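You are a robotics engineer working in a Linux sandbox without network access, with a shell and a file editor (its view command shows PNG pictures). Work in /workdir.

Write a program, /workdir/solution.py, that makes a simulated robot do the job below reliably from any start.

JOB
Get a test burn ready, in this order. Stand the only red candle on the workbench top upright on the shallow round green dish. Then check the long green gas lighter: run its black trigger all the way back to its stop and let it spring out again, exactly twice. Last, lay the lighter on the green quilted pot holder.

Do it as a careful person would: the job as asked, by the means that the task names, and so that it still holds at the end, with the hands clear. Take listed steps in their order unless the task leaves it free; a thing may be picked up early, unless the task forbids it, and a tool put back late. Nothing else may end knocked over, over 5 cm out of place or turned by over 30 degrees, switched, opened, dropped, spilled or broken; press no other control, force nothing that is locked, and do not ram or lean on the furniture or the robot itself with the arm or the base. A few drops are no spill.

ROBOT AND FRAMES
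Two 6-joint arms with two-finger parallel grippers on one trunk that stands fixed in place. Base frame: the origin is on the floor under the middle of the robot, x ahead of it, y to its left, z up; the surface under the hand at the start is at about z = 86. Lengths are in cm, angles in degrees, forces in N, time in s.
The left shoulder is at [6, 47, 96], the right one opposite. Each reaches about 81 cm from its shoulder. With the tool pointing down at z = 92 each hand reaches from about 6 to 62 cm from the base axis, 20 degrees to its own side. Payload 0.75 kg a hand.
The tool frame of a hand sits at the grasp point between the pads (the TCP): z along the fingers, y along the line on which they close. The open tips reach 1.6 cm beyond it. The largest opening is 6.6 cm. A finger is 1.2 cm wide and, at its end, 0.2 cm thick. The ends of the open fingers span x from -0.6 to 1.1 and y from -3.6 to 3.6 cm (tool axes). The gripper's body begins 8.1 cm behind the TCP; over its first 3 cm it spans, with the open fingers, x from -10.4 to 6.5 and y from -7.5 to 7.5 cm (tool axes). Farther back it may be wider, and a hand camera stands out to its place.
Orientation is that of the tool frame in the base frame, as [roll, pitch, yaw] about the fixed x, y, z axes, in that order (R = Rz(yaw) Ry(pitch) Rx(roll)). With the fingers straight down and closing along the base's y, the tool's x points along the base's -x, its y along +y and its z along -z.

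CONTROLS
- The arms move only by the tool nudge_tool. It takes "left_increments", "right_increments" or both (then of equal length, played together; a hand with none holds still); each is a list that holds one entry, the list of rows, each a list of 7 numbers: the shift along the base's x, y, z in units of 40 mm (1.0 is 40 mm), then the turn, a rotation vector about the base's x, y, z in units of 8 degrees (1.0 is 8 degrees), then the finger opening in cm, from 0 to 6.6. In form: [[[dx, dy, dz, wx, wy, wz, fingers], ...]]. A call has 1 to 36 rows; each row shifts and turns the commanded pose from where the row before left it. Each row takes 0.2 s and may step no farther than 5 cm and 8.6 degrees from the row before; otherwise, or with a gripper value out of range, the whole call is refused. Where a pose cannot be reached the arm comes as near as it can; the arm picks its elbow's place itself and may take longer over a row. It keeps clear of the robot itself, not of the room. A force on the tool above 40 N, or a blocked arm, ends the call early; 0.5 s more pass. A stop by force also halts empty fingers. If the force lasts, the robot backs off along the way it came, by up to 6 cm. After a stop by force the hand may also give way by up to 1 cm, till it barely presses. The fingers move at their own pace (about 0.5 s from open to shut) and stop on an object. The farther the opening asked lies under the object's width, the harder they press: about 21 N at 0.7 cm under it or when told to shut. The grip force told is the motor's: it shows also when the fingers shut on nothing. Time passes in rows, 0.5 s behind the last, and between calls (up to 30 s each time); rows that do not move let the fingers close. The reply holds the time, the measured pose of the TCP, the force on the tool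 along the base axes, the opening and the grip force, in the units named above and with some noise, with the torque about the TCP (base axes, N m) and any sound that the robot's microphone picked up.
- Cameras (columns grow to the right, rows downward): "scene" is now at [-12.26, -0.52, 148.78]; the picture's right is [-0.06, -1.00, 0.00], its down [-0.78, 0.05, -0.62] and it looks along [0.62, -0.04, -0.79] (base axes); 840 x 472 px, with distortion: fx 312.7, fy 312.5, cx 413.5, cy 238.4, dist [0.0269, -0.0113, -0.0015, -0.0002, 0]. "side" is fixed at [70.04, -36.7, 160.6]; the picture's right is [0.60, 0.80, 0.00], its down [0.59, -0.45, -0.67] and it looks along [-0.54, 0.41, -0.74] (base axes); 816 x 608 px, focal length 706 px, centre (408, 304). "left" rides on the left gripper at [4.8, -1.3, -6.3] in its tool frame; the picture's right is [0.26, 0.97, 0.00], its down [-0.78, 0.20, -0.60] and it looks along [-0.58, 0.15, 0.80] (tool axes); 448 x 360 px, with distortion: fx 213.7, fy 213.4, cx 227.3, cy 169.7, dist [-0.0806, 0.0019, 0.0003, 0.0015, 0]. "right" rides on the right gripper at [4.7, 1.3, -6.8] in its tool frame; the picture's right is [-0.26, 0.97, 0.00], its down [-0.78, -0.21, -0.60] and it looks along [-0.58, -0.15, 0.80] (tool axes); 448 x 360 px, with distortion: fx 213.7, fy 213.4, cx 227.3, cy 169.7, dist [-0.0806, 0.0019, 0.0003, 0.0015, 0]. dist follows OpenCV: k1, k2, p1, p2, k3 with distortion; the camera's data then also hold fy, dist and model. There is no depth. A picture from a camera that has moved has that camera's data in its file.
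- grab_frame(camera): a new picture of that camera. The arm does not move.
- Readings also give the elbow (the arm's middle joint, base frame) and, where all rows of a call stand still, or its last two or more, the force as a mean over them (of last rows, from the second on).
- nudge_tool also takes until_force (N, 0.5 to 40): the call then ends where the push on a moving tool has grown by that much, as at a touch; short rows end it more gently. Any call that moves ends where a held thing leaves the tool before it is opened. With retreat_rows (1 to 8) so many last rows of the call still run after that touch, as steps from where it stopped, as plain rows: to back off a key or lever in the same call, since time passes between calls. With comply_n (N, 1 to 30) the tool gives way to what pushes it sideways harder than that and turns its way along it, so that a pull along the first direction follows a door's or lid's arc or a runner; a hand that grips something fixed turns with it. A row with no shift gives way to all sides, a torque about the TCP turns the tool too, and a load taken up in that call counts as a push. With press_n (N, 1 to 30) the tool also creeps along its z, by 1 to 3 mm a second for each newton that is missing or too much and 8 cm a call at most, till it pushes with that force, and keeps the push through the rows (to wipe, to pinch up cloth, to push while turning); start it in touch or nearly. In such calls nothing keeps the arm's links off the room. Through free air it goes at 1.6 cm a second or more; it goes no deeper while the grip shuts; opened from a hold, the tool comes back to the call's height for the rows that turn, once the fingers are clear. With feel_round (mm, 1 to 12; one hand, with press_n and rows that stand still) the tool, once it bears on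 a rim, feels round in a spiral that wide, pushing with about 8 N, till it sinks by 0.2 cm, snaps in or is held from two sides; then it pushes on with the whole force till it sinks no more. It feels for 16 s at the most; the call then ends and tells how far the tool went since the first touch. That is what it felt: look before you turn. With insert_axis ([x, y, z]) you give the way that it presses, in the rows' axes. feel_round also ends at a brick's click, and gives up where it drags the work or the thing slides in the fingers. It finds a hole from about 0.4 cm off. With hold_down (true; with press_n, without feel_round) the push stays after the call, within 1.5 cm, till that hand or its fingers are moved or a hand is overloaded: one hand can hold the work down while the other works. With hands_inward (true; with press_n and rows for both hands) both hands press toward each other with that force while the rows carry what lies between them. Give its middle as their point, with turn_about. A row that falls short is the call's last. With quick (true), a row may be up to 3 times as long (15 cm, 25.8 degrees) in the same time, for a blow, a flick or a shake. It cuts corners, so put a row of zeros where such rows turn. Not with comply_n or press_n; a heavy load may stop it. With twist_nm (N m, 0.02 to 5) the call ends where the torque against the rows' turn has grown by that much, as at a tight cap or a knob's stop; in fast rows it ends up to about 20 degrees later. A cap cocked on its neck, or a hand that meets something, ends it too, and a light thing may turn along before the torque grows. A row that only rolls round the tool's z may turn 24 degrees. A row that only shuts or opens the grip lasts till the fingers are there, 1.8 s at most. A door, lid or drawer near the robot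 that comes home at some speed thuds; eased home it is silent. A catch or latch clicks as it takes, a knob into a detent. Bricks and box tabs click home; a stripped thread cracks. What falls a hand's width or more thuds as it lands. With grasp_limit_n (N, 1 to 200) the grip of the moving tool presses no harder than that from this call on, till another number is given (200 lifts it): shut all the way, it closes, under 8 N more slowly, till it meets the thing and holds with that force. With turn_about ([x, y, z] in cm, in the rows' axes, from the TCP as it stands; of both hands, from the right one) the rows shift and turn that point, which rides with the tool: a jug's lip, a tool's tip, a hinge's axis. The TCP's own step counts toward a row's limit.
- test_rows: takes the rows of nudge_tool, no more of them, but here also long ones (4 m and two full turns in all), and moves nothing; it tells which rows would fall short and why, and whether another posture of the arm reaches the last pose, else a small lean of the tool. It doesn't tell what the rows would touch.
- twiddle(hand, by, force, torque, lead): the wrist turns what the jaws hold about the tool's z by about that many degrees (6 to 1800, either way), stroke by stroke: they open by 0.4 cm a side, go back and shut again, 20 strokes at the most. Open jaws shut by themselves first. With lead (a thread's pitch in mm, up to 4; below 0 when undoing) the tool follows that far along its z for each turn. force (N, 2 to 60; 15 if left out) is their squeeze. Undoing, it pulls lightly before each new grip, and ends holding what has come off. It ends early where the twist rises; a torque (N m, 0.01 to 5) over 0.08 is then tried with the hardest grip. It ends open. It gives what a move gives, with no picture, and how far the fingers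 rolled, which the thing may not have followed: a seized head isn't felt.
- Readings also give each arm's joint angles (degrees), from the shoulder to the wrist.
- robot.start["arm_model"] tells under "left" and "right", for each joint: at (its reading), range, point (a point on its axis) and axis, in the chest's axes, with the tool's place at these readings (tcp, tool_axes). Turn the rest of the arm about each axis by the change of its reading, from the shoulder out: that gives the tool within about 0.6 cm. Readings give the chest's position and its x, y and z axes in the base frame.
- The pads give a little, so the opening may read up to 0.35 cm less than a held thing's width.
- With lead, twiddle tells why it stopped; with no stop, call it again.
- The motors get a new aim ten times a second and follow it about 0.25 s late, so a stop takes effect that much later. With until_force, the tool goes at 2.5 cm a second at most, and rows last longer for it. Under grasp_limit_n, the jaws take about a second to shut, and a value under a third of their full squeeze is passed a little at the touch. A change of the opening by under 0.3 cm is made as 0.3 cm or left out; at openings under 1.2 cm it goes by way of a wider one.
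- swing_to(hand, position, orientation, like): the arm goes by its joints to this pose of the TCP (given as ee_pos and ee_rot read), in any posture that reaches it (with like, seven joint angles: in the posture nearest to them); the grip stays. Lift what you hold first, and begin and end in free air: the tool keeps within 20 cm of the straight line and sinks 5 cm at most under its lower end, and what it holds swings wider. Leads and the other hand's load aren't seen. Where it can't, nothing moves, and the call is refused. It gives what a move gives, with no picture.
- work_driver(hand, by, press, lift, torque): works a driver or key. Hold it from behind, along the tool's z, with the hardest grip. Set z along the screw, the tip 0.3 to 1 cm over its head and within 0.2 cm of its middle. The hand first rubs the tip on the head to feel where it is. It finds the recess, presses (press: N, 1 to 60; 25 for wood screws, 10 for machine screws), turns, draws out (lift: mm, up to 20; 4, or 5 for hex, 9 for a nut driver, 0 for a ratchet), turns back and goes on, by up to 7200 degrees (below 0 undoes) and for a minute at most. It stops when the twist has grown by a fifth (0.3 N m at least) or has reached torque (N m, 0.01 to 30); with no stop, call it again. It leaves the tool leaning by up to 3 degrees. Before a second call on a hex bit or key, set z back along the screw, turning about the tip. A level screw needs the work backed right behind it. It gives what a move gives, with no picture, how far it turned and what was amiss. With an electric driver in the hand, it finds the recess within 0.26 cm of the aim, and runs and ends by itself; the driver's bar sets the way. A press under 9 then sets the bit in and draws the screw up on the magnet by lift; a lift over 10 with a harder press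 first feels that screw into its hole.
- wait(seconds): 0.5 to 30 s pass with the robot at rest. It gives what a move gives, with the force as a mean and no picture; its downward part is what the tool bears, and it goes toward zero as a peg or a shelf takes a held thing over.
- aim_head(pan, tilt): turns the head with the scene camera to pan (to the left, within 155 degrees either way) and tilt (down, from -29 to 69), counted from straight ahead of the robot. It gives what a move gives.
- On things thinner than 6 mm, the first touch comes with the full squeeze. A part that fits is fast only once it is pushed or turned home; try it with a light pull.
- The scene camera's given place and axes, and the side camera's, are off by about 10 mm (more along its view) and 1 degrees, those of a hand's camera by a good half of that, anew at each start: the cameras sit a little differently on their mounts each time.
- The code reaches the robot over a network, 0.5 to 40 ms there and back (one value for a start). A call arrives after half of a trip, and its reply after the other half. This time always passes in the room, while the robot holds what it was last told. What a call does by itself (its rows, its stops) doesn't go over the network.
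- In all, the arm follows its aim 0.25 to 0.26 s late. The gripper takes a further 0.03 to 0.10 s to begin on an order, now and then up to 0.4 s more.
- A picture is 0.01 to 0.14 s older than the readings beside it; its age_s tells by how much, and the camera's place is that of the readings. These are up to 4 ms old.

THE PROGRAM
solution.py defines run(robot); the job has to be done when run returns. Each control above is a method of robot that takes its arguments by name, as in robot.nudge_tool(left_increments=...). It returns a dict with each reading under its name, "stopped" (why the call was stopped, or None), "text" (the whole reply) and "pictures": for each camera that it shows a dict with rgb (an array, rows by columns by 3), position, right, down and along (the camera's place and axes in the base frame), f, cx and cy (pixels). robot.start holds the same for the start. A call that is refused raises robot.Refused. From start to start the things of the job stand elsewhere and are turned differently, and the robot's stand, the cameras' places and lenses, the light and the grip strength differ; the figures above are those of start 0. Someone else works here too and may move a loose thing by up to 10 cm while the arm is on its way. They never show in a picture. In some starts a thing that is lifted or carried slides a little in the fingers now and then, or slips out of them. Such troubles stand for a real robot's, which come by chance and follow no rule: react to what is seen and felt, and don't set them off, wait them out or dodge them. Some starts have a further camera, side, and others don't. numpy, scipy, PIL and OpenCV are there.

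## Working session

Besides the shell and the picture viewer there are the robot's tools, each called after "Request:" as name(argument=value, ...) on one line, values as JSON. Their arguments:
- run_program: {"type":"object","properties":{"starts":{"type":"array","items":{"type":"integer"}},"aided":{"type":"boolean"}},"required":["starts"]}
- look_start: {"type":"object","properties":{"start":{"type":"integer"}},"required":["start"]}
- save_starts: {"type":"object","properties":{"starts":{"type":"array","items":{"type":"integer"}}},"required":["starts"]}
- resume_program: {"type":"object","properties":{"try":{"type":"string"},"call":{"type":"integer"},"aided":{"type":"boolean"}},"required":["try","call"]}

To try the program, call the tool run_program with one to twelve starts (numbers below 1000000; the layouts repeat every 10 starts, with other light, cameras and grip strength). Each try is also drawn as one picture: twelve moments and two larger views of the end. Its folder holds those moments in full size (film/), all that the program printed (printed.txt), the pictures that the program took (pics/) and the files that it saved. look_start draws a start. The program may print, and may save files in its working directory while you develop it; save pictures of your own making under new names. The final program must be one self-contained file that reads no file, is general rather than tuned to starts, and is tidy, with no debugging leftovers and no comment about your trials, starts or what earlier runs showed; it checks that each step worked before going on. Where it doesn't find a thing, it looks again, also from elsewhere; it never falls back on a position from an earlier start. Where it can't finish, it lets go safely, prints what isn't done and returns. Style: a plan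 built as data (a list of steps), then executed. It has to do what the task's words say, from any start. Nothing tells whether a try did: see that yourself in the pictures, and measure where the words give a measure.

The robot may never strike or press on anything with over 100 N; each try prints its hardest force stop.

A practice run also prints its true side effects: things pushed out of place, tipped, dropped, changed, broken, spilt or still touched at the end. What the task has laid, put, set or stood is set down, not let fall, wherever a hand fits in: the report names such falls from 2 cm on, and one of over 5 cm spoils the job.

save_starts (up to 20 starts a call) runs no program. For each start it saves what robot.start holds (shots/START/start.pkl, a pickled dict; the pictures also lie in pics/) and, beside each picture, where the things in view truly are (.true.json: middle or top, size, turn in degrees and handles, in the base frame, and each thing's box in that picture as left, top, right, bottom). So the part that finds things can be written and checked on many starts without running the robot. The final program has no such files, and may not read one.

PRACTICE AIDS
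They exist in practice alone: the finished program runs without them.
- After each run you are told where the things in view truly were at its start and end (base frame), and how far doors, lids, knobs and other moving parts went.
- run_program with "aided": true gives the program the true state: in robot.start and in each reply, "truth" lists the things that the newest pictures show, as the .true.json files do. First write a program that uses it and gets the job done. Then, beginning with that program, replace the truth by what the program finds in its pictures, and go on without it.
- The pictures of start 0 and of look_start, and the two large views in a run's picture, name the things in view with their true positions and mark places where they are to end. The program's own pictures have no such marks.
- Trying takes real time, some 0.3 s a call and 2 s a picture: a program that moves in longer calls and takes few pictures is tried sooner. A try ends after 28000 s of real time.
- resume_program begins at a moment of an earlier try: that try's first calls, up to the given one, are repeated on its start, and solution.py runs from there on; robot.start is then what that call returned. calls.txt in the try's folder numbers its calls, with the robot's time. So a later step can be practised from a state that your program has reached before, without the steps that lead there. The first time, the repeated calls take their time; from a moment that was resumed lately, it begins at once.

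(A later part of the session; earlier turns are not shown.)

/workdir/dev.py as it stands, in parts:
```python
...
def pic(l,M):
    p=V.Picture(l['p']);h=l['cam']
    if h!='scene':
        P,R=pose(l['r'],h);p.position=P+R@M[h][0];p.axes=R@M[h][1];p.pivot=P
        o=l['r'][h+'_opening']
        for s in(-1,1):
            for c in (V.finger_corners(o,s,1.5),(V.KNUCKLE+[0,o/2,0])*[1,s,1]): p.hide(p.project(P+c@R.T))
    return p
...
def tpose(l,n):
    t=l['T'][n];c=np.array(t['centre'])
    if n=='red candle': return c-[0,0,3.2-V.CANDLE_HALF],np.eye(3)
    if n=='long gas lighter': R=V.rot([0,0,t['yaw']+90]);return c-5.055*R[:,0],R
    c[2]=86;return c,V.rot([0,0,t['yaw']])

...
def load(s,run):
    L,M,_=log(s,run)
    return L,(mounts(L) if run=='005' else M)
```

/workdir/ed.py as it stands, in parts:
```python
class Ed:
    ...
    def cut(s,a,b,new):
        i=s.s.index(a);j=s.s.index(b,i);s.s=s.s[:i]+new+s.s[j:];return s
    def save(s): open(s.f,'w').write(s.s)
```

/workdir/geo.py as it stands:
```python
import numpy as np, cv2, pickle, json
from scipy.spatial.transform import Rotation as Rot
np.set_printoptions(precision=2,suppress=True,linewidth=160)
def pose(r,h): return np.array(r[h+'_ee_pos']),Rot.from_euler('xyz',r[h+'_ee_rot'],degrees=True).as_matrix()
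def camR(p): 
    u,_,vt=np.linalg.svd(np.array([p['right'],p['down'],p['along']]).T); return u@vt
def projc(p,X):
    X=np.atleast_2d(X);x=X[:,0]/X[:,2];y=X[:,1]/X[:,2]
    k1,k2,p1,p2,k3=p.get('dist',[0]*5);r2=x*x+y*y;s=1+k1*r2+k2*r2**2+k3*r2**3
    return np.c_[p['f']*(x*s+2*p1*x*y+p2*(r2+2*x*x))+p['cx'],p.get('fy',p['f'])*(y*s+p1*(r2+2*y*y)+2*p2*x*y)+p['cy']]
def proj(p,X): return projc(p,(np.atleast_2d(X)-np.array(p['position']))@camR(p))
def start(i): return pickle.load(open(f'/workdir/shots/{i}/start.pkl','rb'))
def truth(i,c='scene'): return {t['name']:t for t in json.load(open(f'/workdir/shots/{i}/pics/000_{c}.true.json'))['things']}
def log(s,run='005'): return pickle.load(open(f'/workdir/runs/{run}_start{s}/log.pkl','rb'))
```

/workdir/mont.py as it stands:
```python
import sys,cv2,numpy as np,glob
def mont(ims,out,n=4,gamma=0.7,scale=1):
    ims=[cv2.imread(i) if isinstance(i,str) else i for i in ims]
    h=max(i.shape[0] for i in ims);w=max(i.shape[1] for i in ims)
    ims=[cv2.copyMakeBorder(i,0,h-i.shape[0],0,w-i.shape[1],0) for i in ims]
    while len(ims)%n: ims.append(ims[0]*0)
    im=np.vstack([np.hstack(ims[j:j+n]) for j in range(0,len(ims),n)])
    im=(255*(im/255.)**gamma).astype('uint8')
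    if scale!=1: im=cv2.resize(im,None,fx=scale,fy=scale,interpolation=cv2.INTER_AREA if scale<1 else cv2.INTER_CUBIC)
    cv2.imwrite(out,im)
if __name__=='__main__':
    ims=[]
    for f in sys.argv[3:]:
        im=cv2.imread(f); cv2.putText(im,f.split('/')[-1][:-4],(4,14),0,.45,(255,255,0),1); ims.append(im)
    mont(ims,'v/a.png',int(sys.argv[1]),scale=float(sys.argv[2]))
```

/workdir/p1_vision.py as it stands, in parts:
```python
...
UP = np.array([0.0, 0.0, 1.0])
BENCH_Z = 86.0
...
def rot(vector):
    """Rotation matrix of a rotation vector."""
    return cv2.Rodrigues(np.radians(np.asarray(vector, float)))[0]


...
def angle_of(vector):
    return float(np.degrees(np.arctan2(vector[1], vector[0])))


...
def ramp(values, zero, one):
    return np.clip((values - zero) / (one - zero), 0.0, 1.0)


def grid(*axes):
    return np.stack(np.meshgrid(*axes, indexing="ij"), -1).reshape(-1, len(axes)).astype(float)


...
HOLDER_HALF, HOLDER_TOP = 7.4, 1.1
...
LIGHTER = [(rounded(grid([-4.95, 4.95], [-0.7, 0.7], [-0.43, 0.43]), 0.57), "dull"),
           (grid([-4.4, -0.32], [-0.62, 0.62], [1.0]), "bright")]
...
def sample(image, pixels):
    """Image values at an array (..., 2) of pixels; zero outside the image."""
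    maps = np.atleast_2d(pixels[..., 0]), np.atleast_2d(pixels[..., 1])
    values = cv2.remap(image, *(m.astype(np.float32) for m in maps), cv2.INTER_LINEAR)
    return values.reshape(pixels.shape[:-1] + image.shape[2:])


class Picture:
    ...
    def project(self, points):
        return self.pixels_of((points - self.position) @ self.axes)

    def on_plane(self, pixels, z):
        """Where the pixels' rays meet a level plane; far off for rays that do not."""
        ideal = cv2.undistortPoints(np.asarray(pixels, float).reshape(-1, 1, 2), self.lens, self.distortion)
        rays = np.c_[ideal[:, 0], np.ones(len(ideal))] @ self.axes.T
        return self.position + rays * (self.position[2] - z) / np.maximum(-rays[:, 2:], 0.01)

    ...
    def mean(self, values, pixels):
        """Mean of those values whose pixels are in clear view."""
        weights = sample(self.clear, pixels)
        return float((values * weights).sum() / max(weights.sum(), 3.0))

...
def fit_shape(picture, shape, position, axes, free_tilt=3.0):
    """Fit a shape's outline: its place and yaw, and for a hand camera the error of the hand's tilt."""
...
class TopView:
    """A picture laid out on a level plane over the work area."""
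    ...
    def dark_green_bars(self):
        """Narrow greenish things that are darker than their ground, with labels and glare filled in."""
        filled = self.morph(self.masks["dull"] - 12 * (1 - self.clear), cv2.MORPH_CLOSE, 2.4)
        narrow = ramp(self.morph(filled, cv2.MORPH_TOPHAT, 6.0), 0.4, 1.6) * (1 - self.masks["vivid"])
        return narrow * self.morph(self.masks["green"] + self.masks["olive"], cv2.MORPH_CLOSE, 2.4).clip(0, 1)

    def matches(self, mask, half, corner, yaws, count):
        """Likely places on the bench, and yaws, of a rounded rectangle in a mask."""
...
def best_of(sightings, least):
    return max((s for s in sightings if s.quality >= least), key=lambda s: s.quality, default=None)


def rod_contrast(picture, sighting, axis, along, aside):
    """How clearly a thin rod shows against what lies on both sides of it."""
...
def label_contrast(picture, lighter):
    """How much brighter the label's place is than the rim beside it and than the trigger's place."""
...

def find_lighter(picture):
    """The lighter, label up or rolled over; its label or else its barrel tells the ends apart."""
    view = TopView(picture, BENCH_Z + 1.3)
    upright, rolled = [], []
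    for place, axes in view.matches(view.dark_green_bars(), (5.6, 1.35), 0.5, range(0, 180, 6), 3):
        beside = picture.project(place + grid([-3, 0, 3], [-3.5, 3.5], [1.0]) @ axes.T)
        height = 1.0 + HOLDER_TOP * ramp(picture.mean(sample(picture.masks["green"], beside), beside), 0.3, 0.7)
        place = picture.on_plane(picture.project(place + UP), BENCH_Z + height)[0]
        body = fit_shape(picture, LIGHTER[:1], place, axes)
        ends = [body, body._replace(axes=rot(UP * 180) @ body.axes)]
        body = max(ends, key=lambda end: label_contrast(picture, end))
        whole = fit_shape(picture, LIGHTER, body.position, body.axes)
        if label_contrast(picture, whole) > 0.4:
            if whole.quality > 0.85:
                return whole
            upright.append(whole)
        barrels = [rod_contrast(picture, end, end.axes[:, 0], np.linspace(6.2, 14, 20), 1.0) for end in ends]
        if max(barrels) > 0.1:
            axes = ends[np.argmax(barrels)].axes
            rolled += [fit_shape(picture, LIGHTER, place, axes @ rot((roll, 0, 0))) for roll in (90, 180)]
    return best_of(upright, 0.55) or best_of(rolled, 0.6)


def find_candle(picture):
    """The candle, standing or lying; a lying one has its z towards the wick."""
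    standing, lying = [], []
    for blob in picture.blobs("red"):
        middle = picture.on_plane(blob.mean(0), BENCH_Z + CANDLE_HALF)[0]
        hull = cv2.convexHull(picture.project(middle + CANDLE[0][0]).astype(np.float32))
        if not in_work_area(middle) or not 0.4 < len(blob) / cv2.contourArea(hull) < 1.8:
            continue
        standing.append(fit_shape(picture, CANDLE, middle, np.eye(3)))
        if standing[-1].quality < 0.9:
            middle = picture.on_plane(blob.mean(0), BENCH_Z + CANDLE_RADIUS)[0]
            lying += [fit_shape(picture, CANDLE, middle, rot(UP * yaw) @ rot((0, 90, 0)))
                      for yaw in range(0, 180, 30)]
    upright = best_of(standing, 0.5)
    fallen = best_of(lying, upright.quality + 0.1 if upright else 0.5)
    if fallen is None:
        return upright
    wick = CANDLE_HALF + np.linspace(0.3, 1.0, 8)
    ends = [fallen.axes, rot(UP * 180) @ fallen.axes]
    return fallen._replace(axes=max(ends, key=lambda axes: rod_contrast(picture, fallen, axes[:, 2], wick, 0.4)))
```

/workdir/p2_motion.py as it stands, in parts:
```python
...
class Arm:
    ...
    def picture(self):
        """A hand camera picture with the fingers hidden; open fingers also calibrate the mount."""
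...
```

```bash
cd /workdir && sed -n 420,630p p2_motion.py; cat shim.py build.sh
```

```text
        raise Trouble(f"the {thing.name} could not be made out from close by")

    # Moving things

    def put(self, thing):
        """Take a thing to its support, by way of the bench where one grip cannot do it."""
        for _ in range(3):
            support = self.locate(thing.find_support, thing.support)

            def plan(sighting):
                grip = plan_delivery(self.arms, thing, sighting, support)
                if grip.cost < np.inf:
                    return grip
                return plan_relay(self.arms, thing, sighting, support, self.taken_places(thing, support))

            grip, sighting = self.close_in(thing, self.locate(thing.find, thing.name), plan, (11, 6, 3.2))
            self.pick_up(thing, grip, sighting)
            if grip.offset is not None:
                self.deliver(thing, grip, sighting)
                return
            self.put_on_bench(grip, sighting.position + grip.shift, grip.turn)
        raise Trouble(f"no grip takes the {thing.name} to the {thing.support}")

    def pick_up(self, thing, grip, sighting):
        arm = grip.arm
        arm.opening = thing.opening
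        arm.move(sighting.position, grip.axes, grip.hold + [-0.5, 0, 2.5], within=0.3)
        arm.move(sighting.position, grip.axes, grip.hold, pace=0.8, within=0.2)
        seen = fit_shape(arm.picture(), thing.shape, sighting.position, sighting.axes)
        if seen.quality < 0.4 or norm(flat(seen.position - sighting.position)) > 1.5:
            raise Trouble(f"the {thing.name} is no longer between the fingers")
        arm.grip(0)
        if not thing.widths[0] < arm.read("opening") < thing.widths[1]:
            arm.grip(thing.opening)
            raise Trouble(f"the fingers did not close on the {thing.name}")
        arm.holding = True
        arm.move(sighting.position + (CARRY_HEIGHT - 0.5) * UP, grip.axes, grip.hold, pace=1, within=0.8)

    def put_on_bench(self, grip, place, turn):
        grip.arm.carry(place + CARRY_HEIGHT * UP, turn @ grip.axes, grip.hold, within=0.8)
        grip.arm.set_down(grip.arm.point(grip.hold)[2] - place[2], 1.2)
        grip.arm.let_go()

    def deliver(self, thing, grip, origin):
        """Carry a thing over its support, aim with the hand camera and set it down."""
        arm, hold = grip.arm, grip.hold
        axes, in_hand = grip.turn @ grip.axes, grip.axes.T @ origin.axes
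        offset = grip.offset + (thing.support_top + resting_height(thing, axes @ in_hand)) * UP
        bench = origin.position[2] - resting_height(thing, origin.axes)
        place = flat(origin.position + grip.shift) + (min(bench, BENCH_Z + 0.8) + offset[2]) * UP
        high, low = CARRY_HEIGHT - thing.support_top, 1.6
        gap = high
        for _ in range(8):
            if arm.strain(place + gap * UP - axes @ hold, axes) == np.inf:
                break
            arm.carry(place + gap * UP, axes, hold, within=0.8 if gap == high else 0.3)
            picture = arm.picture()
            position, now = arm.pose()
            held = fit_shape(picture, thing.shape, arm.point(hold), now @ in_hand, free_tilt=6)
            if held.quality > 0.6 and norm(held.position - arm.point(hold)) < 2.5:
                hold = (held.position - position) @ now
            picture.hide_shape(thing.shape, held)
            support = thing.find_support(picture)
            glimpse = support or thing.find_support(self.head_picture())
            if glimpse is None:
                break
            place = glimpse.position + offset
            miss = norm(flat(place - arm.point(hold)))
            if support and gap == low and miss < 0.7:
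                arm.set_down(arm.point(hold)[2] - place[2], 0.6)
                arm.let_go()
                return
            if gap == low and miss > 2.5:
                arm.move(position + (high - low) * UP, within=0.8)
            gap = low if support and miss <= 2.5 else high
        self.put_on_bench(grip, origin.position, np.eye(3))
        raise Trouble(f"the {thing.support} could not be reached and made out from above")

    def is_in_place(self, thing):
        """Whether a thing rests on the middle of its support, as seen by a hand above it or the head."""
        def pictures():
            for arm in self.arms:
                if not arm.parked:
                    position, axes = arm.pose()
                    arm.opening = OPEN
                    arm.move(position + axes @ [2, 0, -6] + UP, within=2.5)
                    yield arm.picture()
            yield from self.views()

        for picture in pictures():
            sighting = thing.find(picture)
            if sighting:
                picture.hide_shape(thing.shape, sighting)
                support = thing.find_support(picture)
                if support:
                    return (norm(flat(sighting.position - support.position)) < thing.may_be_off
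                            and (thing is Lighter or sighting.axes[2, 2] > 0.7))
        return False

    # The trigger

    def work_trigger(self, count):
        """Make the stroke of this number, unless its click has been heard already."""
        if self.strokes >= count:
            return
        lighter, self.lighter = self.lighter or self.locate(find_lighter, Lighter.name), None
        grip, lighter = self.close_in(Lighter, lighter, lambda seen: plan_press(self.arms, seen), (9, 4.5, 1.5, 0))
        if lighter.axes[2, 2] < 0.7:
            raise Trouble("the trigger does not face up")
        top = lighter.position + lighter.axes @ TRIGGER_TOP + tip_reach(grip.axes) * UP
        grip.arm.grip(0)
        grip.arm.move(top + 0.6 * UP, local=FINGERTIP, pace=0.4, within=0.2)
        self.stroke(grip.arm, top)
        self.lighter = lighter

    def stroke(self, arm, top):
        """Push ever harder until the trigger has clicked and sinks no more, then lift clear of it."""
        axes = arm.pose()[1]
        force, click_force, at_stop = 0, None, False
        for harder in PRESS_FORCES:
            before = arm.point(FINGERTIP)
            shift, turn = arm.give((force - harder) * UP)
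            force = harder
            stopped = arm.play([(flat(shift + top - before) / 3, turn / 3)] * 3 + [STILL] * 4,
                               press_n=force, insert_axis=[0, 0, -1])
            tip = arm.point(FINGERTIP)
            if click_force is None and "heard: click" in self.readings["text"]:
                click_force = force
                self.strokes += 1
            if click_force:
                at_stop = force > 1.3 * click_force and before[2] - tip[2] < 0.025
                astray = top[2] - tip[2] > TRIGGER_TRAVEL + 0.6
            else:
                astray = top[2] - tip[2] > TRIGGER_TRAVEL + 0.2 or norm(flat(top - tip)) > 0.6 or force > 20
            if at_stop or astray or stopped:
                break
        if click_force and not at_stop and force < 1.6 * click_force:
            self.short_strokes += 1
        if not stopped:
            shift, turn = arm.give(force * UP)
            arm.play([(shift / 4, turn / 4)] * 4 + [(0.8 * UP, np.zeros(3))] * 3)
        arm.move(top + 2.5 * UP, axes, FINGERTIP, pace=0.8, within=1.2)

    def has_stroked(self, count):
        return self.strokes >= count

    # Ending

    def make_safe(self):
        """Set down whatever is still held and take the hands away."""
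        for arm in self.arms:
            try:
                if arm.holding:
                    arm.set_down(CARRY_HEIGHT, 1.5)
                arm.let_go()
                arm.park()
            except (Trouble, self.robot.Refused) as trouble:
                print(f"The {arm.side} hand is not clear: {trouble}")

    def finish(self, things):
        """Take the hands away and put back whatever has left its place."""
        self.park()
        for thing in things:
            if not self.is_in_place(thing):
                self.put(thing)
            self.park()

    def is_finished(self, things):
        finished = all(self.is_in_place(thing) for thing in things)
        self.park()
        return finished


# ---------------------------------------------------------------- the plan

Step = namedtuple("Step", "words action check subject tries")
PLAN = [
    Step("stand the red candle on the dish", Worker.put, Worker.is_in_place, Candle, 6),
    Step("work the trigger the first time", Worker.work_trigger, Worker.has_stroked, 1, 4),
    Step("work the trigger the second time", Worker.work_trigger, Worker.has_stroked, 2, 4),
    Step("lay the lighter on the pot holder", Worker.put, Worker.is_in_place, Lighter, 6),
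    Step("leave both in place with the hands clear", Worker.finish, Worker.is_finished, (Candle, Lighter), 2),
]


def carry_out(worker, step):
    """Try a step until its check passes."""
    for _ in range(step.tries):
        try:
            step.action(worker, step.subject)
            if step.check(worker, step.subject):
                return True
            raise Trouble("the check did not pass")
        except (Trouble, worker.robot.Refused) as trouble:
            print(f"Trying to {step.words}: {trouble}")
            worker.make_safe()
    return False


def run(robot):
    worker = Worker(robot)
    for index, step in enumerate(PLAN):
        if not carry_out(worker, step):
            print("Not done: " + "; ".join(later.words for later in PLAN[index:]))
            return
    if worker.short_strokes:
        print("Not sure: the trigger clicked twice, but its stop was not felt each time.")
    else:
        print("Done.")


# ================= development shim (not part of the final file)
import pickle, traceback, time
_LOG=[];_OUT=[];_T={};_S={'r':None,'max':0}
def _p(*a): _OUT.append(' '.join(str(np.round(x,2).tolist()) if isinstance(x,(np.ndarray,float,np.floating)) else str(x) for x in a))
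class _Robot:
    def __init__(s,r): s._r=r;s.start=r.start;s.Refused=r.Refused;s._u(r.start)
    def _u(s,r):
        for t in r.get('truth',[]): _T[t['name']]=t
        if 'left_ee_pos' in r: _S['r']={k:v for k,v in r.items() if k not in('truth','pictures','arm_model')}
    def __getattr__(s,n):
        def f(**k):
            _S['n']=_S.get('n',0)+1
            r=getattr(s._r,n)(**k);s._u(r)
            st=[x.name for x in traceback.extract_stack()]
            tag='/'.join(x for x in st if x in('park','locate','close_in','pick_up','deliver','put_on_bench','set_down','let_go','is_in_place','stroke','make_safe','grip','finish')) or 'aim'
            if n=='grab_frame': _LOG.append(dict(tag=tag,cam=k['camera'],p=r['pictures'][k['camera']],r=_S['r'],T=dict(_T)));_p(_S['n'],'PIC',len(_LOG)-1,tag,k['camera'])
            elif n=='nudge_tool':
                h='left' if 'left_increments' in k else 'right';x=[]
                if _T:
                    t=_T.get('red candle' if _S.get('step',0)==0 else 'long gas lighter',{});x=[t.get('centre'),t.get('yaw'),t.get('tilt'),_T.get('lighter trigger',{}).get('now')]
                _p(_S['n'],tag,h[0],len(k[h+'_increments'][0]),k.get('press_n',''),r[h+'_ee_pos'],r[h+'_ee_rot'],r[h+'_ft_force'],r[h+'_opening'],'|',*x,'STOP '+r['stopped'][:90] if r['stopped'] else '',*[l for l in r['text'].split('\n') if 'heard' in l])
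            return r
        return f
def _wrapfind(f,name):
    def g(p):
        s=f(p);t=_T.get(name)
        _LOG[-1].setdefault('found',{})[name]=tuple(s) if s else None
        c=None
        if t:
            c=np.array(t['centre'],float)
            if name=='long gas lighter': c=c-5.055*direction(t['yaw']+90)
            elif name=='red candle': c[2]-=.6*(t['tilt']<45)
            else: c[2]=86
        _p('   FIND',name,*(('q',s.quality,s.position,'x',s.axes[:,0],'z',s.axes[:,2],'err',s.position-c if t else '') if s else ('NONE',c)))
        return s
    return g
find_candle=_wrapfind(find_candle,'red candle');find_dish=_wrapfind(find_dish,'candle dish');find_holder=_wrapfind(find_holder,'pot holder');find_lighter=_wrapfind(find_lighter,'long gas lighter')
Candle.find=staticmethod(find_candle);Candle.find_support=staticmethod(find_dish);Lighter.find=staticmethod(find_lighter);Lighter.find_support=staticmethod(find_holder)
_fit=fit_shape
def fit_shape(p,sh,pos,ax,**k):
    s=_fit(p,sh,pos,ax,**k)
    if not traceback.extract_stack()[-2].name.startswith(('find','<')): _p('   FIT q',s.quality,s.position-pos)
    return s
_ci=Worker.close_in
def _close_in(self,thing,s,plan,so):
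    def pl(x):
        g=plan(x)
        if g.arm: _p('   PLAN',thing.name,g.cost,g.arm.side,'head',heading_and_lean(g.axes)[0],'lean',norm(heading_and_lean(g.axes)[1]),'roll',g.arm.roll(x.position,g.axes),'turn',rotvec(g.turn) if g.turn is not None else '',g.shift,g.offset)
        return g
    return _ci(self,thing,s,pl,so)
Worker.close_in=_close_in
_co=carry_out
def carry_out(w,st):
    _S['step']=0 if st.subject is Candle else 1;_S['w']=w;_p('STEP',st.words);return _co(w,st)
_run=run
def run(robot):
    r=_Robot(robot)
    try:
        if '_before' in globals(): r=_before(r)
        _run(r)
    finally:
        w=_S.get('w');M={a.side:a.mount for a in w.arms} if w else {}
        if w: _p('MOUNT',[a.mount_quality for a in w.arms])
        open('out.txt','w').write('\n'.join(_OUT)+'\n');pickle.dump((_LOG,M,None),open('log.pkl','wb'))
#!/bin/bash
cd /workdir; cat p1_vision.py p2_motion.py "$@" > solution.py; python3 -c "import solution"
```

```bash
cd /workdir && cat t6.py show.py rep.py dev.py ed.py; ls runs | tail -15
```

```text
from dev import *
import glob
from multiprocessing import Pool
def job(d):
    cv2.setNumThreads(1)
    run,s=d[5:8],int(d.split('start')[1]);L,M=load(s,run);out=[]
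    for i,l in enumerate(L):
        names=list(l.get('found',{}))
        p=pic(l,M) if names else None
        for n in names:
            if not any(k in n for k in sys.argv[1].split(',')) or 'deliver' in l['tag']: continue
            r=F[n](p);c,R=tpose(l,n);tag=l['tag'].split('/')[-1]
            if r is None: out.append((d[5:].replace('_start',':'),i,tag,l['cam']=='scene',n,0,99,0));continue
            a=np.linalg.norm(V.rotvec(r.axes@R.T)) if 'light' in n else np.degrees(np.arccos(np.clip(r.axes[2,2],-1,1)))
            out.append((d[5:].replace('_start',':'),i,tag,l['cam']=='scene',n,round(r.quality,2),round(V.norm(r.position-c),1),round(a)))
            p.hide_shape(SH[n],r)
    return out
if __name__=='__main__':
    R=sum(Pool(2).map(job,sum((glob.glob(f'runs/{r}_start*') for r in sys.argv[2:]),[])),[])
    for k in sorted({r[2:5] for r in R}):
        x=[r for r in R if r[2:5]==k];q=np.array([r[5:] for r in x],float)
        print(k,len(x),'q min/med',q[:,0].min(),np.median(q[:,0]).round(2),'err med',np.median(q[:,1]).round(2),[(r[0],r[1],*map(float,r[5:8])) for r in x if r[6]>(6.3 if r[3] else 2.2) or r[7]>12][:8])
from dev import *
# usage: show.py "[(run,start,pic,name),...]" ncols scale
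ims=[]
for run,s,i,n in eval(sys.argv[1]):
    n=[k for k in F if k.split()[-1].startswith(n)][0]
    L,M=load(s,'%03d'%run);l=L[i];p=pic(l,M);r=F[n](p)
    a=draw(l,p,SH[n],r) if r else cv2.resize(l['p']['rgb'][:,:,::-1],None,fx=2,fy=2)
    if l['cam']=='scene':
        u=2*p.project(r.position if r else tpose(l,n)[0]).astype(int);a=cv2.resize(cv2.getRectSubPix(a,(299,240),tuple(map(float,u))),None,fx=3,fy=3)
    ims.append(a);print(run,s,i,n,r and (round(r.quality,2),r.position,r.axes[:,2]))
mont(ims,'v/a.png',int(sys.argv[2]),gamma=.7,scale=float(sys.argv[3]))
import sys,glob,re,numpy as np
def nums(s): return [float(x) for x in re.findall(r'-?\d+\.?\d*',s)]
for d in sorted(sum((glob.glob(f'runs/{r}_start*') for r in sys.argv[1:]),[]),key=lambda x:(x[:8],int(x.split('start')[1]))):
    L=open(d+'/out.txt').read().split('\n');st=[];cur=[];q={};carry=[0,0];rel=[];step=0;mx=0;other=[];pl=[];prev=None
    for l in L:
        w=l.split()
        if not w: continue
        if w[0]=='STEP': step=int('candle' not in l)
        if w[0]=='PLAN': pl.append(re.search('left|right',l)[0][0]+'%d/%d'%(float(w[w.index('lean')+1]),float(w[w.index('roll')+1])))
        if w[0]=='FIND': k=w[2][:4];q.setdefault(k,[]).append(0 if 'NONE' in l else float(w[w.index('q')+1]))
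        if '|' not in l: continue
        a,b=l.split('|');A=nums(a);B=nums(b.split('STOP')[0]);F=np.linalg.norm(A[-4:-1]);press=w[1]=='stroke' and w[4][0]!='['
        if press: cur.append((A[2],F,B,'click' in l,'STOP' in l,A[-8]))
        else:
            mx=max(mx,F)
            if cur: st.append(cur);cur=[]
            if 'STOP' in l or 'heard' in l: other.append(w[0]+' '+w[1]+' '+('force' if 'force' in l else 'slip' if 'STOP' in l else '')+(l[l.index('heard'):] if 'heard' in l else ''))
        if B and w[1]=='deliver': carry[step]=max(carry[step],B[2]-(87 if step else 89.2))
        if B and w[1].endswith('let_go/grip'): rel.append(round(prev[2]-B[2],1))
        prev=B
    s=''
    for c in st:
        ck=[x[0] for x in c if x[3]];full=[x[0] for x in c if x[2] and x[2][-1]>=.49]
        s+=' [c%s f%s e%d F%d%s'%(int(ck[0]) if ck else '-',int(full[0]) if full else '-',c[-1][0],max(x[1] for x in c),' STOP' if c[-1][4] else '')
        s+=(' d%.1f t%d]'%(np.linalg.norm(np.subtract(c[-1][2][:2],c[0][2][:2])),max(x[2][4] for x in c))) if c[0][2] else ' dz%.2f]'%(c[0][5]-min(x[5] for x in c))
    print(d[5:],' '.join(pl),s,'q',{k:(min(x for x in v+[1] if x),v.count(0)) if 0 in v else min(v) for k,v in q.items()},'carry',np.round(carry,1),'rel',rel,'Fmax %d'%mx,other,L[-2][6:])
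from geo import *
from mont import mont
import importlib,sys
import p1_vision as V
def mounts(L):
    M={}
    for l in L:
        if l['tag']=='park':
            h=l['cam'];P,R=pose(l['r'],h);p=V.Picture(l['p']);M[h]=V.calibrate_mount(p,R.T@(p.position-P),R.T@p.axes,l['r'][h+'_opening'])
    return M
def pic(l,M):
    p=V.Picture(l['p']);h=l['cam']
    if h!='scene':
        P,R=pose(l['r'],h);p.position=P+R@M[h][0];p.axes=R@M[h][1];p.pivot=P
        o=l['r'][h+'_opening']
        for s in(-1,1):
            for c in (V.finger_corners(o,s,1.5),(V.KNUCKLE+[0,o/2,0])*[1,s,1]): p.hide(p.project(P+c@R.T))
    return p
def draw(l,p,shape,s,col=(0,255,255),im=None):
    im=cv2.resize(l['p']['rgb'][:,:,::-1],None,fx=2,fy=2,interpolation=cv2.INTER_CUBIC) if im is None else im
    for cloud,c in shape:
        u=p.project(s.position+cloud@s.axes.T);pts,_=V.outline(cloud,u,70)
        for q in p.project(s.position+pts@s.axes.T): cv2.circle(im,tuple(int(round(2*x+.5)) for x in q),1,col,-1)
    return im
def tpose(l,n):
    t=l['T'][n];c=np.array(t['centre'])
    if n=='red candle': return c-[0,0,3.2-V.CANDLE_HALF],np.eye(3)
    if n=='long gas lighter': R=V.rot([0,0,t['yaw']+90]);return c-5.055*R[:,0],R
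    c[2]=86;return c,V.rot([0,0,t['yaw']])

SH={'red candle':V.CANDLE,'candle dish':V.DISH,'pot holder':V.HOLDER,'long gas lighter':V.LIGHTER}
F={'red candle':V.find_candle,'candle dish':V.find_dish,'pot holder':V.find_holder,'long gas lighter':V.find_lighter}
def load(s,run):
    L,M,_=log(s,run)
    return L,(mounts(L) if run=='005' else M)
class Ed:
    def __init__(s,f): s.f=f;s.s=open(f).read()
    def rep(s,a,b):
        assert a in s.s,a
        s.s=s.s.replace(a,b);return s
    def cut(s,a,b,new):
        i=s.s.index(a);j=s.s.index(b,i);s.s=s.s[:i]+new+s.s[j:];return s
    def save(s): open(s.f,'w').write(s.s)
005_start8
005_start9
006_start7
007_start7
008_start7
009_start7
010_start0
010_start1
010_start2
010_start3
010_start4
010_start5
010_start6
010_start8
010_start9
```

```bash
cd /workdir && time python3 t6.py lighter 009 010 && python3 show.py "[(10,8,39,'l'),(10,8,41,'l'),(10,6,44,'l'),(10,4,24,'l'),(10,3,25,'l'),(10,3,32,'l')]" 3 0.6
```

```text
('close_in', False, 'long gas lighter') 118 q min/med 0.62 0.99 err med 0.7 [('010:4', 24, 0.82, 0.6, 180.0), ('010:3', 26, 0.73, 2.7, 10.0)]
('is_in_place', False, 'long gas lighter') 11 q min/med 0.0 0.71 err med 1.1 [('010:3', 32, 0.0, 99.0, 0.0)]
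('is_in_place', True, 'long gas lighter') 21 q min/med 0.71 0.83 err med 2.3 [('009:7', 30, 0.83, 0.4, 91.0), ('009:7', 32, 0.82, 0.4, 91.0), ('010:6', 44, 0.74, 5.9, 180.0), ('010:8', 39, 0.78, 6.0, 180.0), ('010:8', 41, 0.76, 8.7, 180.0)]
('locate', True, 'long gas lighter') 21 q min/med 0.79 0.99 err med 1.4 [('010:3', 25, 1.0, 4.4, 90.0)]
10 8 39 long gas lighter (0.78, array([29.92, 41.88, 88.1 ]), array([-0.,  0., -1.]))
10 8 41 long gas lighter (0.76, array([27.63, 43.29, 88.1 ]), array([-0.,  0., -1.]))
10 6 44 long gas lighter (0.74, array([39.4 , 31.14, 88.1 ]), array([ 0.,  0., -1.]))
10 4 24 long gas lighter (0.82, array([47.67,  5.57, 86.53]), array([-0.02, -0.  , -1.  ]))
10 3 25 long gas lighter (1.0, array([45.37, -4.09, 87.  ]), array([ 0.98, -0.19,  0.  ]))
10 3 32 long gas lighter None
real	0m41.722s
user	1m12.284s
sys	0m0.513s
```

View /workdir/v/a.png

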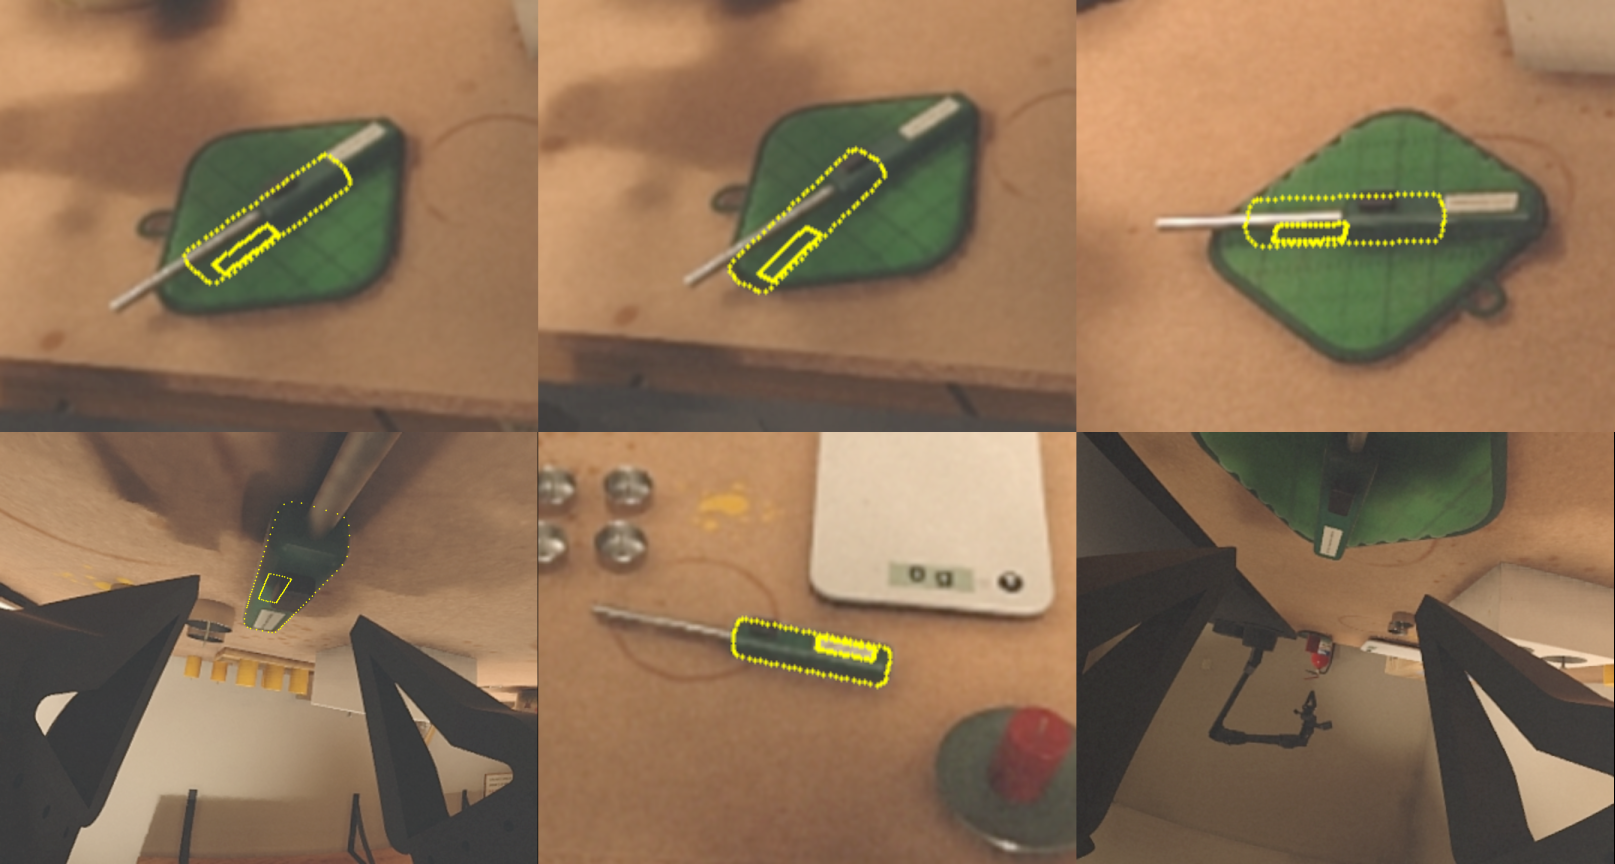

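```bash
cd /workdir && cp p1_vision.py v/p1_old.py && cat > /tmp/e.py <<'EOF'
import sys;sys.path.insert(0,'/workdir')
from ed import Ed
Ed('p1_vision.py').cut("def find_lighter(picture):","def find_candle(picture):",'''def find_lighter(picture):
    """The lighter, label up or rolled over; its label or else its barrel tells the ends apart."""
    def both_ways(body):
        return [body, body._replace(axes=rot(UP * 180) @ body.axes)]

    view = TopView(picture, BENCH_Z + 1.3)
    upright, rolled = [], []
    for place, axes in view.matches(view.dark_green_bars(), (5.6, 1.35), 0.5, range(0, 180, 6), 3):
        beside = picture.project(place + grid([-3, 0, 3], [-3.5, 3.5], [1.0]) @ axes.T)
        height = 1.0 + HOLDER_TOP * ramp(picture.mean(sample(picture.masks["green"], beside), beside), 0.3, 0.7)
        place = picture.on_plane(picture.project(place + UP), BENCH_Z + height)[0]
        body = fit_shape(picture, LIGHTER[:1], place, axes)
        for slides in ([np.zeros(3)], grid(np.arange(-7, 7.1, 0.5), np.arange(-1.5, 1.6, 0.3), [0])):
            guesses = (end for slide in slides
                       for end in both_ways(body._replace(position=body.position + body.axes @ slide)))
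            guess = max(guesses, key=lambda end: label_contrast(picture, end))
            whole = fit_shape(picture, LIGHTER, guess.position, guess.axes)
            if label_contrast(picture, whole) > 0.4:
                if whole.quality > 0.85:
                    return whole
                upright.append(whole)
        ends = both_ways(body)
        barrels = [rod_contrast(picture, end, end.axes[:, 0], np.linspace(6.2, 14, 20), 1.0) for end in ends]
        if max(barrels) > 0.1:
            axes = ends[np.argmax(barrels)].axes
            rolled += [fit_shape(picture, LIGHTER, place, axes @ rot((roll, 0, 0))) for roll in (90, 180)]
    return best_of(upright, 0.55) or best_of(rolled, 0.6)


''').save()
EOF
python3 /tmp/e.py; time python3 t6.py lighter 009 010; grep -n "PIC 25 \|PIC 24 " -B3 runs/010_start3/out.txt | cut -c1-200
```

```text
('close_in', False, 'long gas lighter') 118 q min/med 0.65 0.99 err med 0.7 [('010:4', 24, 0.82, 0.6, 180.0), ('010:3', 26, 0.75, 2.7, 10.0)]
('is_in_place', False, 'long gas lighter') 11 q min/med 0.0 0.71 err med 1.4 [('010:5', 28, 0.7, 4.7, 177.0), ('010:3', 32, 0.0, 99.0, 0.0)]
('is_in_place', True, 'long gas lighter') 21 q min/med 0.71 0.85 err med 1.4 [('009:7', 30, 0.83, 0.4, 91.0), ('009:7', 32, 0.82, 0.4, 91.0)]
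('locate', True, 'long gas lighter') 21 q min/med 0.79 0.99 err med 1.4 [('010:3', 25, 1.0, 4.4, 90.0)]
152-STEP lay the lighter on the pot holder
153-121 locate/park/park l 6  [39.5, 0.14, 100.8] [163.4, 21.6, 72.0] [0.0, -1.5, -8.9] 0.0 | [42.4, -1.2, 87.0] -11.0 0 -0.0 
154-122 locate/park/park l 20  [30.07, 65.67, 108.98] [177.9, 1.6, 179.5] [-8.4, -8.3, -9.0] 6.6 | [42.4, -1.2, 87.0] -11.0 0 -0.0 
155:123 PIC 24 locate scene
156-   FIND pot holder q 0.69 [43.92, 45.62, 86.0] x [0.86, 0.51, 0.0] z [0.0, 0.0, 1.0] tilt [0.0, 0.0] err [3.52, 3.12, 0.0]
157:124 PIC 25 locate scene
real	0m48.744s
user	1m30.019s
sys	0m0.625s
```

```bash
cd /workdir && cat > t7.py <<'EOF'
from dev import *
_f=V.fit_shape
def f(p,sh,*a,**k):
    s=_f(p,sh,*a,**k);print('   fit',len(sh),round(s.quality,2),s.position.round(1),round(V.angle_of(s.axes[:,0])),s.axes[:,2].round(1),'lab',round(V.label_contrast(p,s),2));return s
V.fit_shape=f
for run,s,i in eval(sys.argv[1]):
    L,M=load(s,'%03d'%run);l=L[i];p=pic(l,M);c,R=tpose(l,'long gas lighter');print(run,s,i,c.round(1),round(V.angle_of(R[:,0])),l['T']['long gas lighter']['tilt']);V.find_lighter(p)
EOF
python3 t7.py "[(10,3,25),(10,4,24),(10,5,28),(9,7,30),(10,3,32),(10,3,26)]"; python3 show.py "[(10,5,28,'l'),(9,7,30,'l'),(10,3,26,'l')]" 3 0.6
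```

```text
10 3 25 [41.4 -6.2 87. ] 79 0
   fit 1 1.0 [45.4 -4.1 87. ] 78 [-0. -0.  1.] lab 0.02
   fit 2 1.0 [45.4 -4.1 87. ] 79 [-0. -0.  1.] lab 0.24
   fit 2 1.0 [45.4 -4.1 87. ] 79 [-0. -0.  1.] lab 0.26
   fit 2 1.0 [45.4 -4.1 87. ] 79 [ 1.  -0.2  0. ] lab 0.54
   fit 2 1.0 [45.4 -4.1 87. ] 78 [ 0.  0. -1.] lab -1.65
   fit 1 0.82 [46.  -1.1 87. ] 78 [-0. -0.  1.] lab -1.94
   fit 2 0.76 [45.8 -1.4 87. ] -101 [-0.  0.  1.] lab -2.04
   fit 2 1.0 [45.4 -4.1 87. ] 79 [-0. -0.  1.] lab 0.27
   fit 2 0.84 [45.9 -1.5 87. ] 78 [ 1.  -0.2  0. ] lab -1.79
   fit 2 0.84 [45.9 -1.5 87. ] 78 [ 0.  0. -1.] lab -1.5
   fit 1 0.8 [44.9 -6.3 87. ] 79 [-0. -0.  1.] lab -0.96
   fit 2 0.85 [45.1 -5.6 87. ] -102 [-0.  0.  1.] lab -1.12
   fit 2 1.0 [45.4 -4.1 87. ] 79 [ 0. -0.  1.] lab 0.26
   fit 2 0.83 [45.1 -5.6 87. ] 78 [ 1.  -0.2 -0. ] lab -0.56
   fit 2 0.77 [45.  -6.1 87. ] 79 [ 0.  0. -1.] lab -2.47
10 4 24 [47.8  5.3 87. ] -174 0
   fit 1 0.82 [47.7  5.6 86.5] 7 [0. 0. 1.] lab -4.31
   fit 2 0.87 [47.7  5.6 86.5] -173 [0. 0. 1.] lab 0.06
   fit 2 0.54 [41.8  4.9 86.4] 7 [-0.1  0.   1. ] lab -1.31
   fit 2 0.67 [46.4  5.2 87.1] -173 [-0.1  1.  -0. ] lab -1.17
   fit 2 0.82 [47.7  5.6 86.5] -173 [-0. -0. -1.] lab -1.24
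   fit 1 0.68 [42.6  4.9 86.5] 8 [-0. -0.  1.] lab -2.19
   fit 2 0.44 [41.8  4.8 86.5] -171 [-0.  0.  1.] lab -1.54
   fit 2 0.44 [40.1  4.4 86.3] 9 [-0.1 -0.   1. ] lab -0.06
   fit 2 0.58 [44.   4.8 87.1] 7 [ 0.1 -1.  -0. ] lab -3.28
   fit 2 0.7 [42.6  4.9 86.5] 7 [ 0.  0. -1.] lab -2.6
   fit 1 0.78 [50.6  5.9 86.4] 7 [0.1 0.  1. ] lab -1.52
   fit 2 0.82 [48.3  5.7 86.4] -173 [0. 0. 1.] lab -0.0
   fit 2 0.8 [52.2  6.1 86.3] 7 [0.1 0.  1. ] lab -0.48
   fit 2 0.58 [48.4  5.4 87.4] -174 [-0.1  1.  -0. ] lab -1.12
   fit 2 0.51 [54.1  6.3 86.9] -173 [ 0.1  0.  -1. ] lab -0.35
10 5 28 [42.  43.1 88.1] -105 2
   fit 1 0.54 [42.  43.  88.6] 74 [0. 0. 1.] lab -4.34
   fit 2 0.63 [42.  43.1 87.9] -106 [-0. -0.  1.] lab 1.85
   fit 2 0.7 [43.3 47.6 88.1] 72 [-0.  0.  1.] lab 2.67
   fit 2 0.61 [41.8 43.1 88.4] -108 [-0.9  0.3 -0. ] lab -0.43
   fit 2 0.56 [42.  43.  88.5] -106 [ 0.  0. -1.] lab 1.84
   fit 1 0.48 [40.9 37.6 88. ] 83 [0. 0. 1.] lab -1.69
   fit 2 0.43 [40.8 37.6 87.9] -97 [-0.  0.  1.] lab -1.58
   fit 2 0.59 [41.9 43.1 87.9] -106 [-0. -0.  1.] lab 1.86
   fit 2 0.48 [40.8 37.6 88. ] 81 [ 1.  -0.2  0. ] lab -0.8
   fit 2 0.47 [40.9 37.6 88. ] 83 [-0. -0. -1.] lab -2.07
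   fit 1 0.51 [42.8 45.7 87.9] 74 [-0.  0.  1.] lab -0.12
   fit 2 0.45 [42.7 45.8 88.2] -107 [-0. -0.  1.] lab 0.88
   fit 2 0.58 [43.3 47.6 87.8] 72 [-0.  0.  1.] lab 2.57
   fit 2 0.59 [42.7 45.7 87.8] -109 [-0.9  0.3 -0. ] lab -0.21
   fit 2 0.41 [42.8 45.6 88. ] -106 [-0.  0. -1.] lab 0.6
9 7 30 [46.7 38.8 88.1] 134 2
   fit 1 0.79 [46.4 38.5 88.1] 120 [ 0. -0.  1.] lab -2.52
   fit 2 0.74 [46.4 38.5 88.1] -61 [-0.  0.  1.] lab -1.4
   fit 2 0.83 [47.  39.1 88.1] 129 [ 0. -0.  1.] lab -0.39
   fit 2 0.83 [46.4 38.5 88.1] 118 [0.9 0.5 0. ] lab -1.78
   fit 2 0.78 [46.4 38.5 88.1] 119 [-0.  0. -1.] lab -0.88
   fit 1 0.63 [44.7 41.5 88.1] 134 [-0.  0.  1.] lab -1.76
   fit 2 0.76 [44.2 41.4 88.1] -43 [0. 0. 1.] lab -0.57
   fit 2 0.84 [47.1 39.1 88.1] 130 [-0.  0.  1.] lab -0.09
   fit 2 0.63 [44.6 41.6 88.1] -47 [-0.7 -0.7  0. ] lab -1.31
   fit 2 0.62 [44.7 41.5 88.1] -46 [-0.  0. -1.] lab -0.85
   fit 1 0.74 [41.3 44.  88.1] 149 [-0.  0.  1.] lab -1.3
   fit 2 0.77 [41.7 44.2 88.1] -38 [0. 0. 1.] lab -0.22
   fit 2 0.88 [47.1 39.1 88.1] 131 [-0.  0.  1.] lab 0.12
   fit 2 0.71 [41.3 44.  88.1] -30 [-0.5 -0.9 -0. ] lab -0.55
   fit 2 0.71 [41.3 44.  88.1] -31 [-0.  0. -1.] lab -0.26
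10 3 32 [40.3 39.  88.1] 80 1
   fit 1 0.35 [44.  44.7 88.1] 32 [0. 0. 1.] lab -2.26
   fit 2 0.34 [44.  44.5 87.8] -147 [ 0. -0.  1.] lab -2.0
   fit 2 0.0 [49.1 47.9 88. ] -148 [-0. -0.  1.] lab 0.02
   fit 2 0.34 [43.9 44.6 88. ] -146 [-0.6  0.8  0. ] lab 0.02
   fit 2 0.37 [44.  44.7 88.1] -148 [ 0. -0. -1.] lab 0.0
   fit 1 0.23 [39.5 43.6 87.8] 5 [-0. -0.  1.] lab -0.67
   fit 2 0.13 [39.6 43.2 87.9] 12 [-0. -0.  1.] lab -1.19
   fit 2 0.16 [32.7 43.  88.2] -175 [0. 0. 1.] lab -0.14
   fit 2 0.19 [39.5 43.7 87.8] -178 [-0.  1. -0.] lab -0.86
   fit 2 0.22 [39.5 43.6 87.8] -175 [ 0.  0. -1.] lab -0.82
   fit 1 0.29 [44.3 44.7 88. ] 30 [0. 0. 1.] lab -2.46
   fit 2 0.2 [44.  44.6 88.1] -149 [-0.  0.  1.] lab -1.84
   fit 2 0.0 [50.1 46.7 88. ] -150 [-0. -0.  1.] lab 0.02
   fit 2 0.28 [44.4 44.8 87.9] -145 [-0.6  0.8 -0. ] lab -0.06
   fit 2 0.33 [44.  44.7 87.9] -145 [ 0.  0. -1.] lab 0.0
10 3 26 [41.4 -6.2 87. ] 79 0
   fit 1 0.76 [42.1 -3.5 87.8] 76 [-0. -0.  1.] lab -0.11
   fit 2 0.73 [41.9 -3.5 87.2] 74 [-0.1 -0.1  1. ] lab 1.56
   fit 2 0.75 [41.9 -3.5 87.3] 74 [-0.1 -0.1  1. ] lab 1.57
   fit 2 0.5 [42.3 -3.5 87.8] 80 [ 1.  -0.2  0. ] lab -0.97
   fit 2 0.7 [42.1 -3.4 87.7] 76 [ 0.   0.1 -1. ] lab -0.96
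   fit 1 0.77 [43.3  2.3 87.8] 80 [0. 0. 1.] lab -2.3
   fit 2 0.67 [43.3  1.9 87.9] -101 [-0. -0.  1.] lab -1.03
   fit 2 0.69 [43.3  1.9 87.8] -101 [-0. -0.  1.] lab -0.98
   fit 2 0.49 [42.6  0.2 87.2] -95 [-1.   0.1 -0. ] lab -0.08
   fit 2 0.71 [43.4  2.2 87.9] -101 [-0. -0. -1.] lab -0.41
   fit 1 0.6 [41.8 -5.1 88. ] 77 [0. 0. 1.] lab -0.5
   fit 2 0.67 [42.1 -3.5 88. ] 76 [-0.  0.  1.] lab -0.12
   fit 2 0.71 [41.7 -3.8 87. ] 74 [-0.1 -0.1  1. ] lab 1.52
   fit 2 0.61 [41.9 -3.8 88.1] 73 [ 1.  -0.3  0. ] lab -1.07
   fit 2 0.57 [41.7 -5.2 88. ] 77 [-0. -0. -1.] lab -3.14
10 5 28 long gas lighter (0.7, array([43.29, 47.61, 88.12]), array([-0.01,  0.01,  1.  ]))
9 7 30 long gas lighter (0.83, array([46.39, 38.48, 88.1 ]), array([0.88, 0.47, 0.  ]))
10 3 26 long gas lighter (0.75, array([41.93, -3.5 , 87.27]), array([-0.12, -0.09,  0.99]))
```

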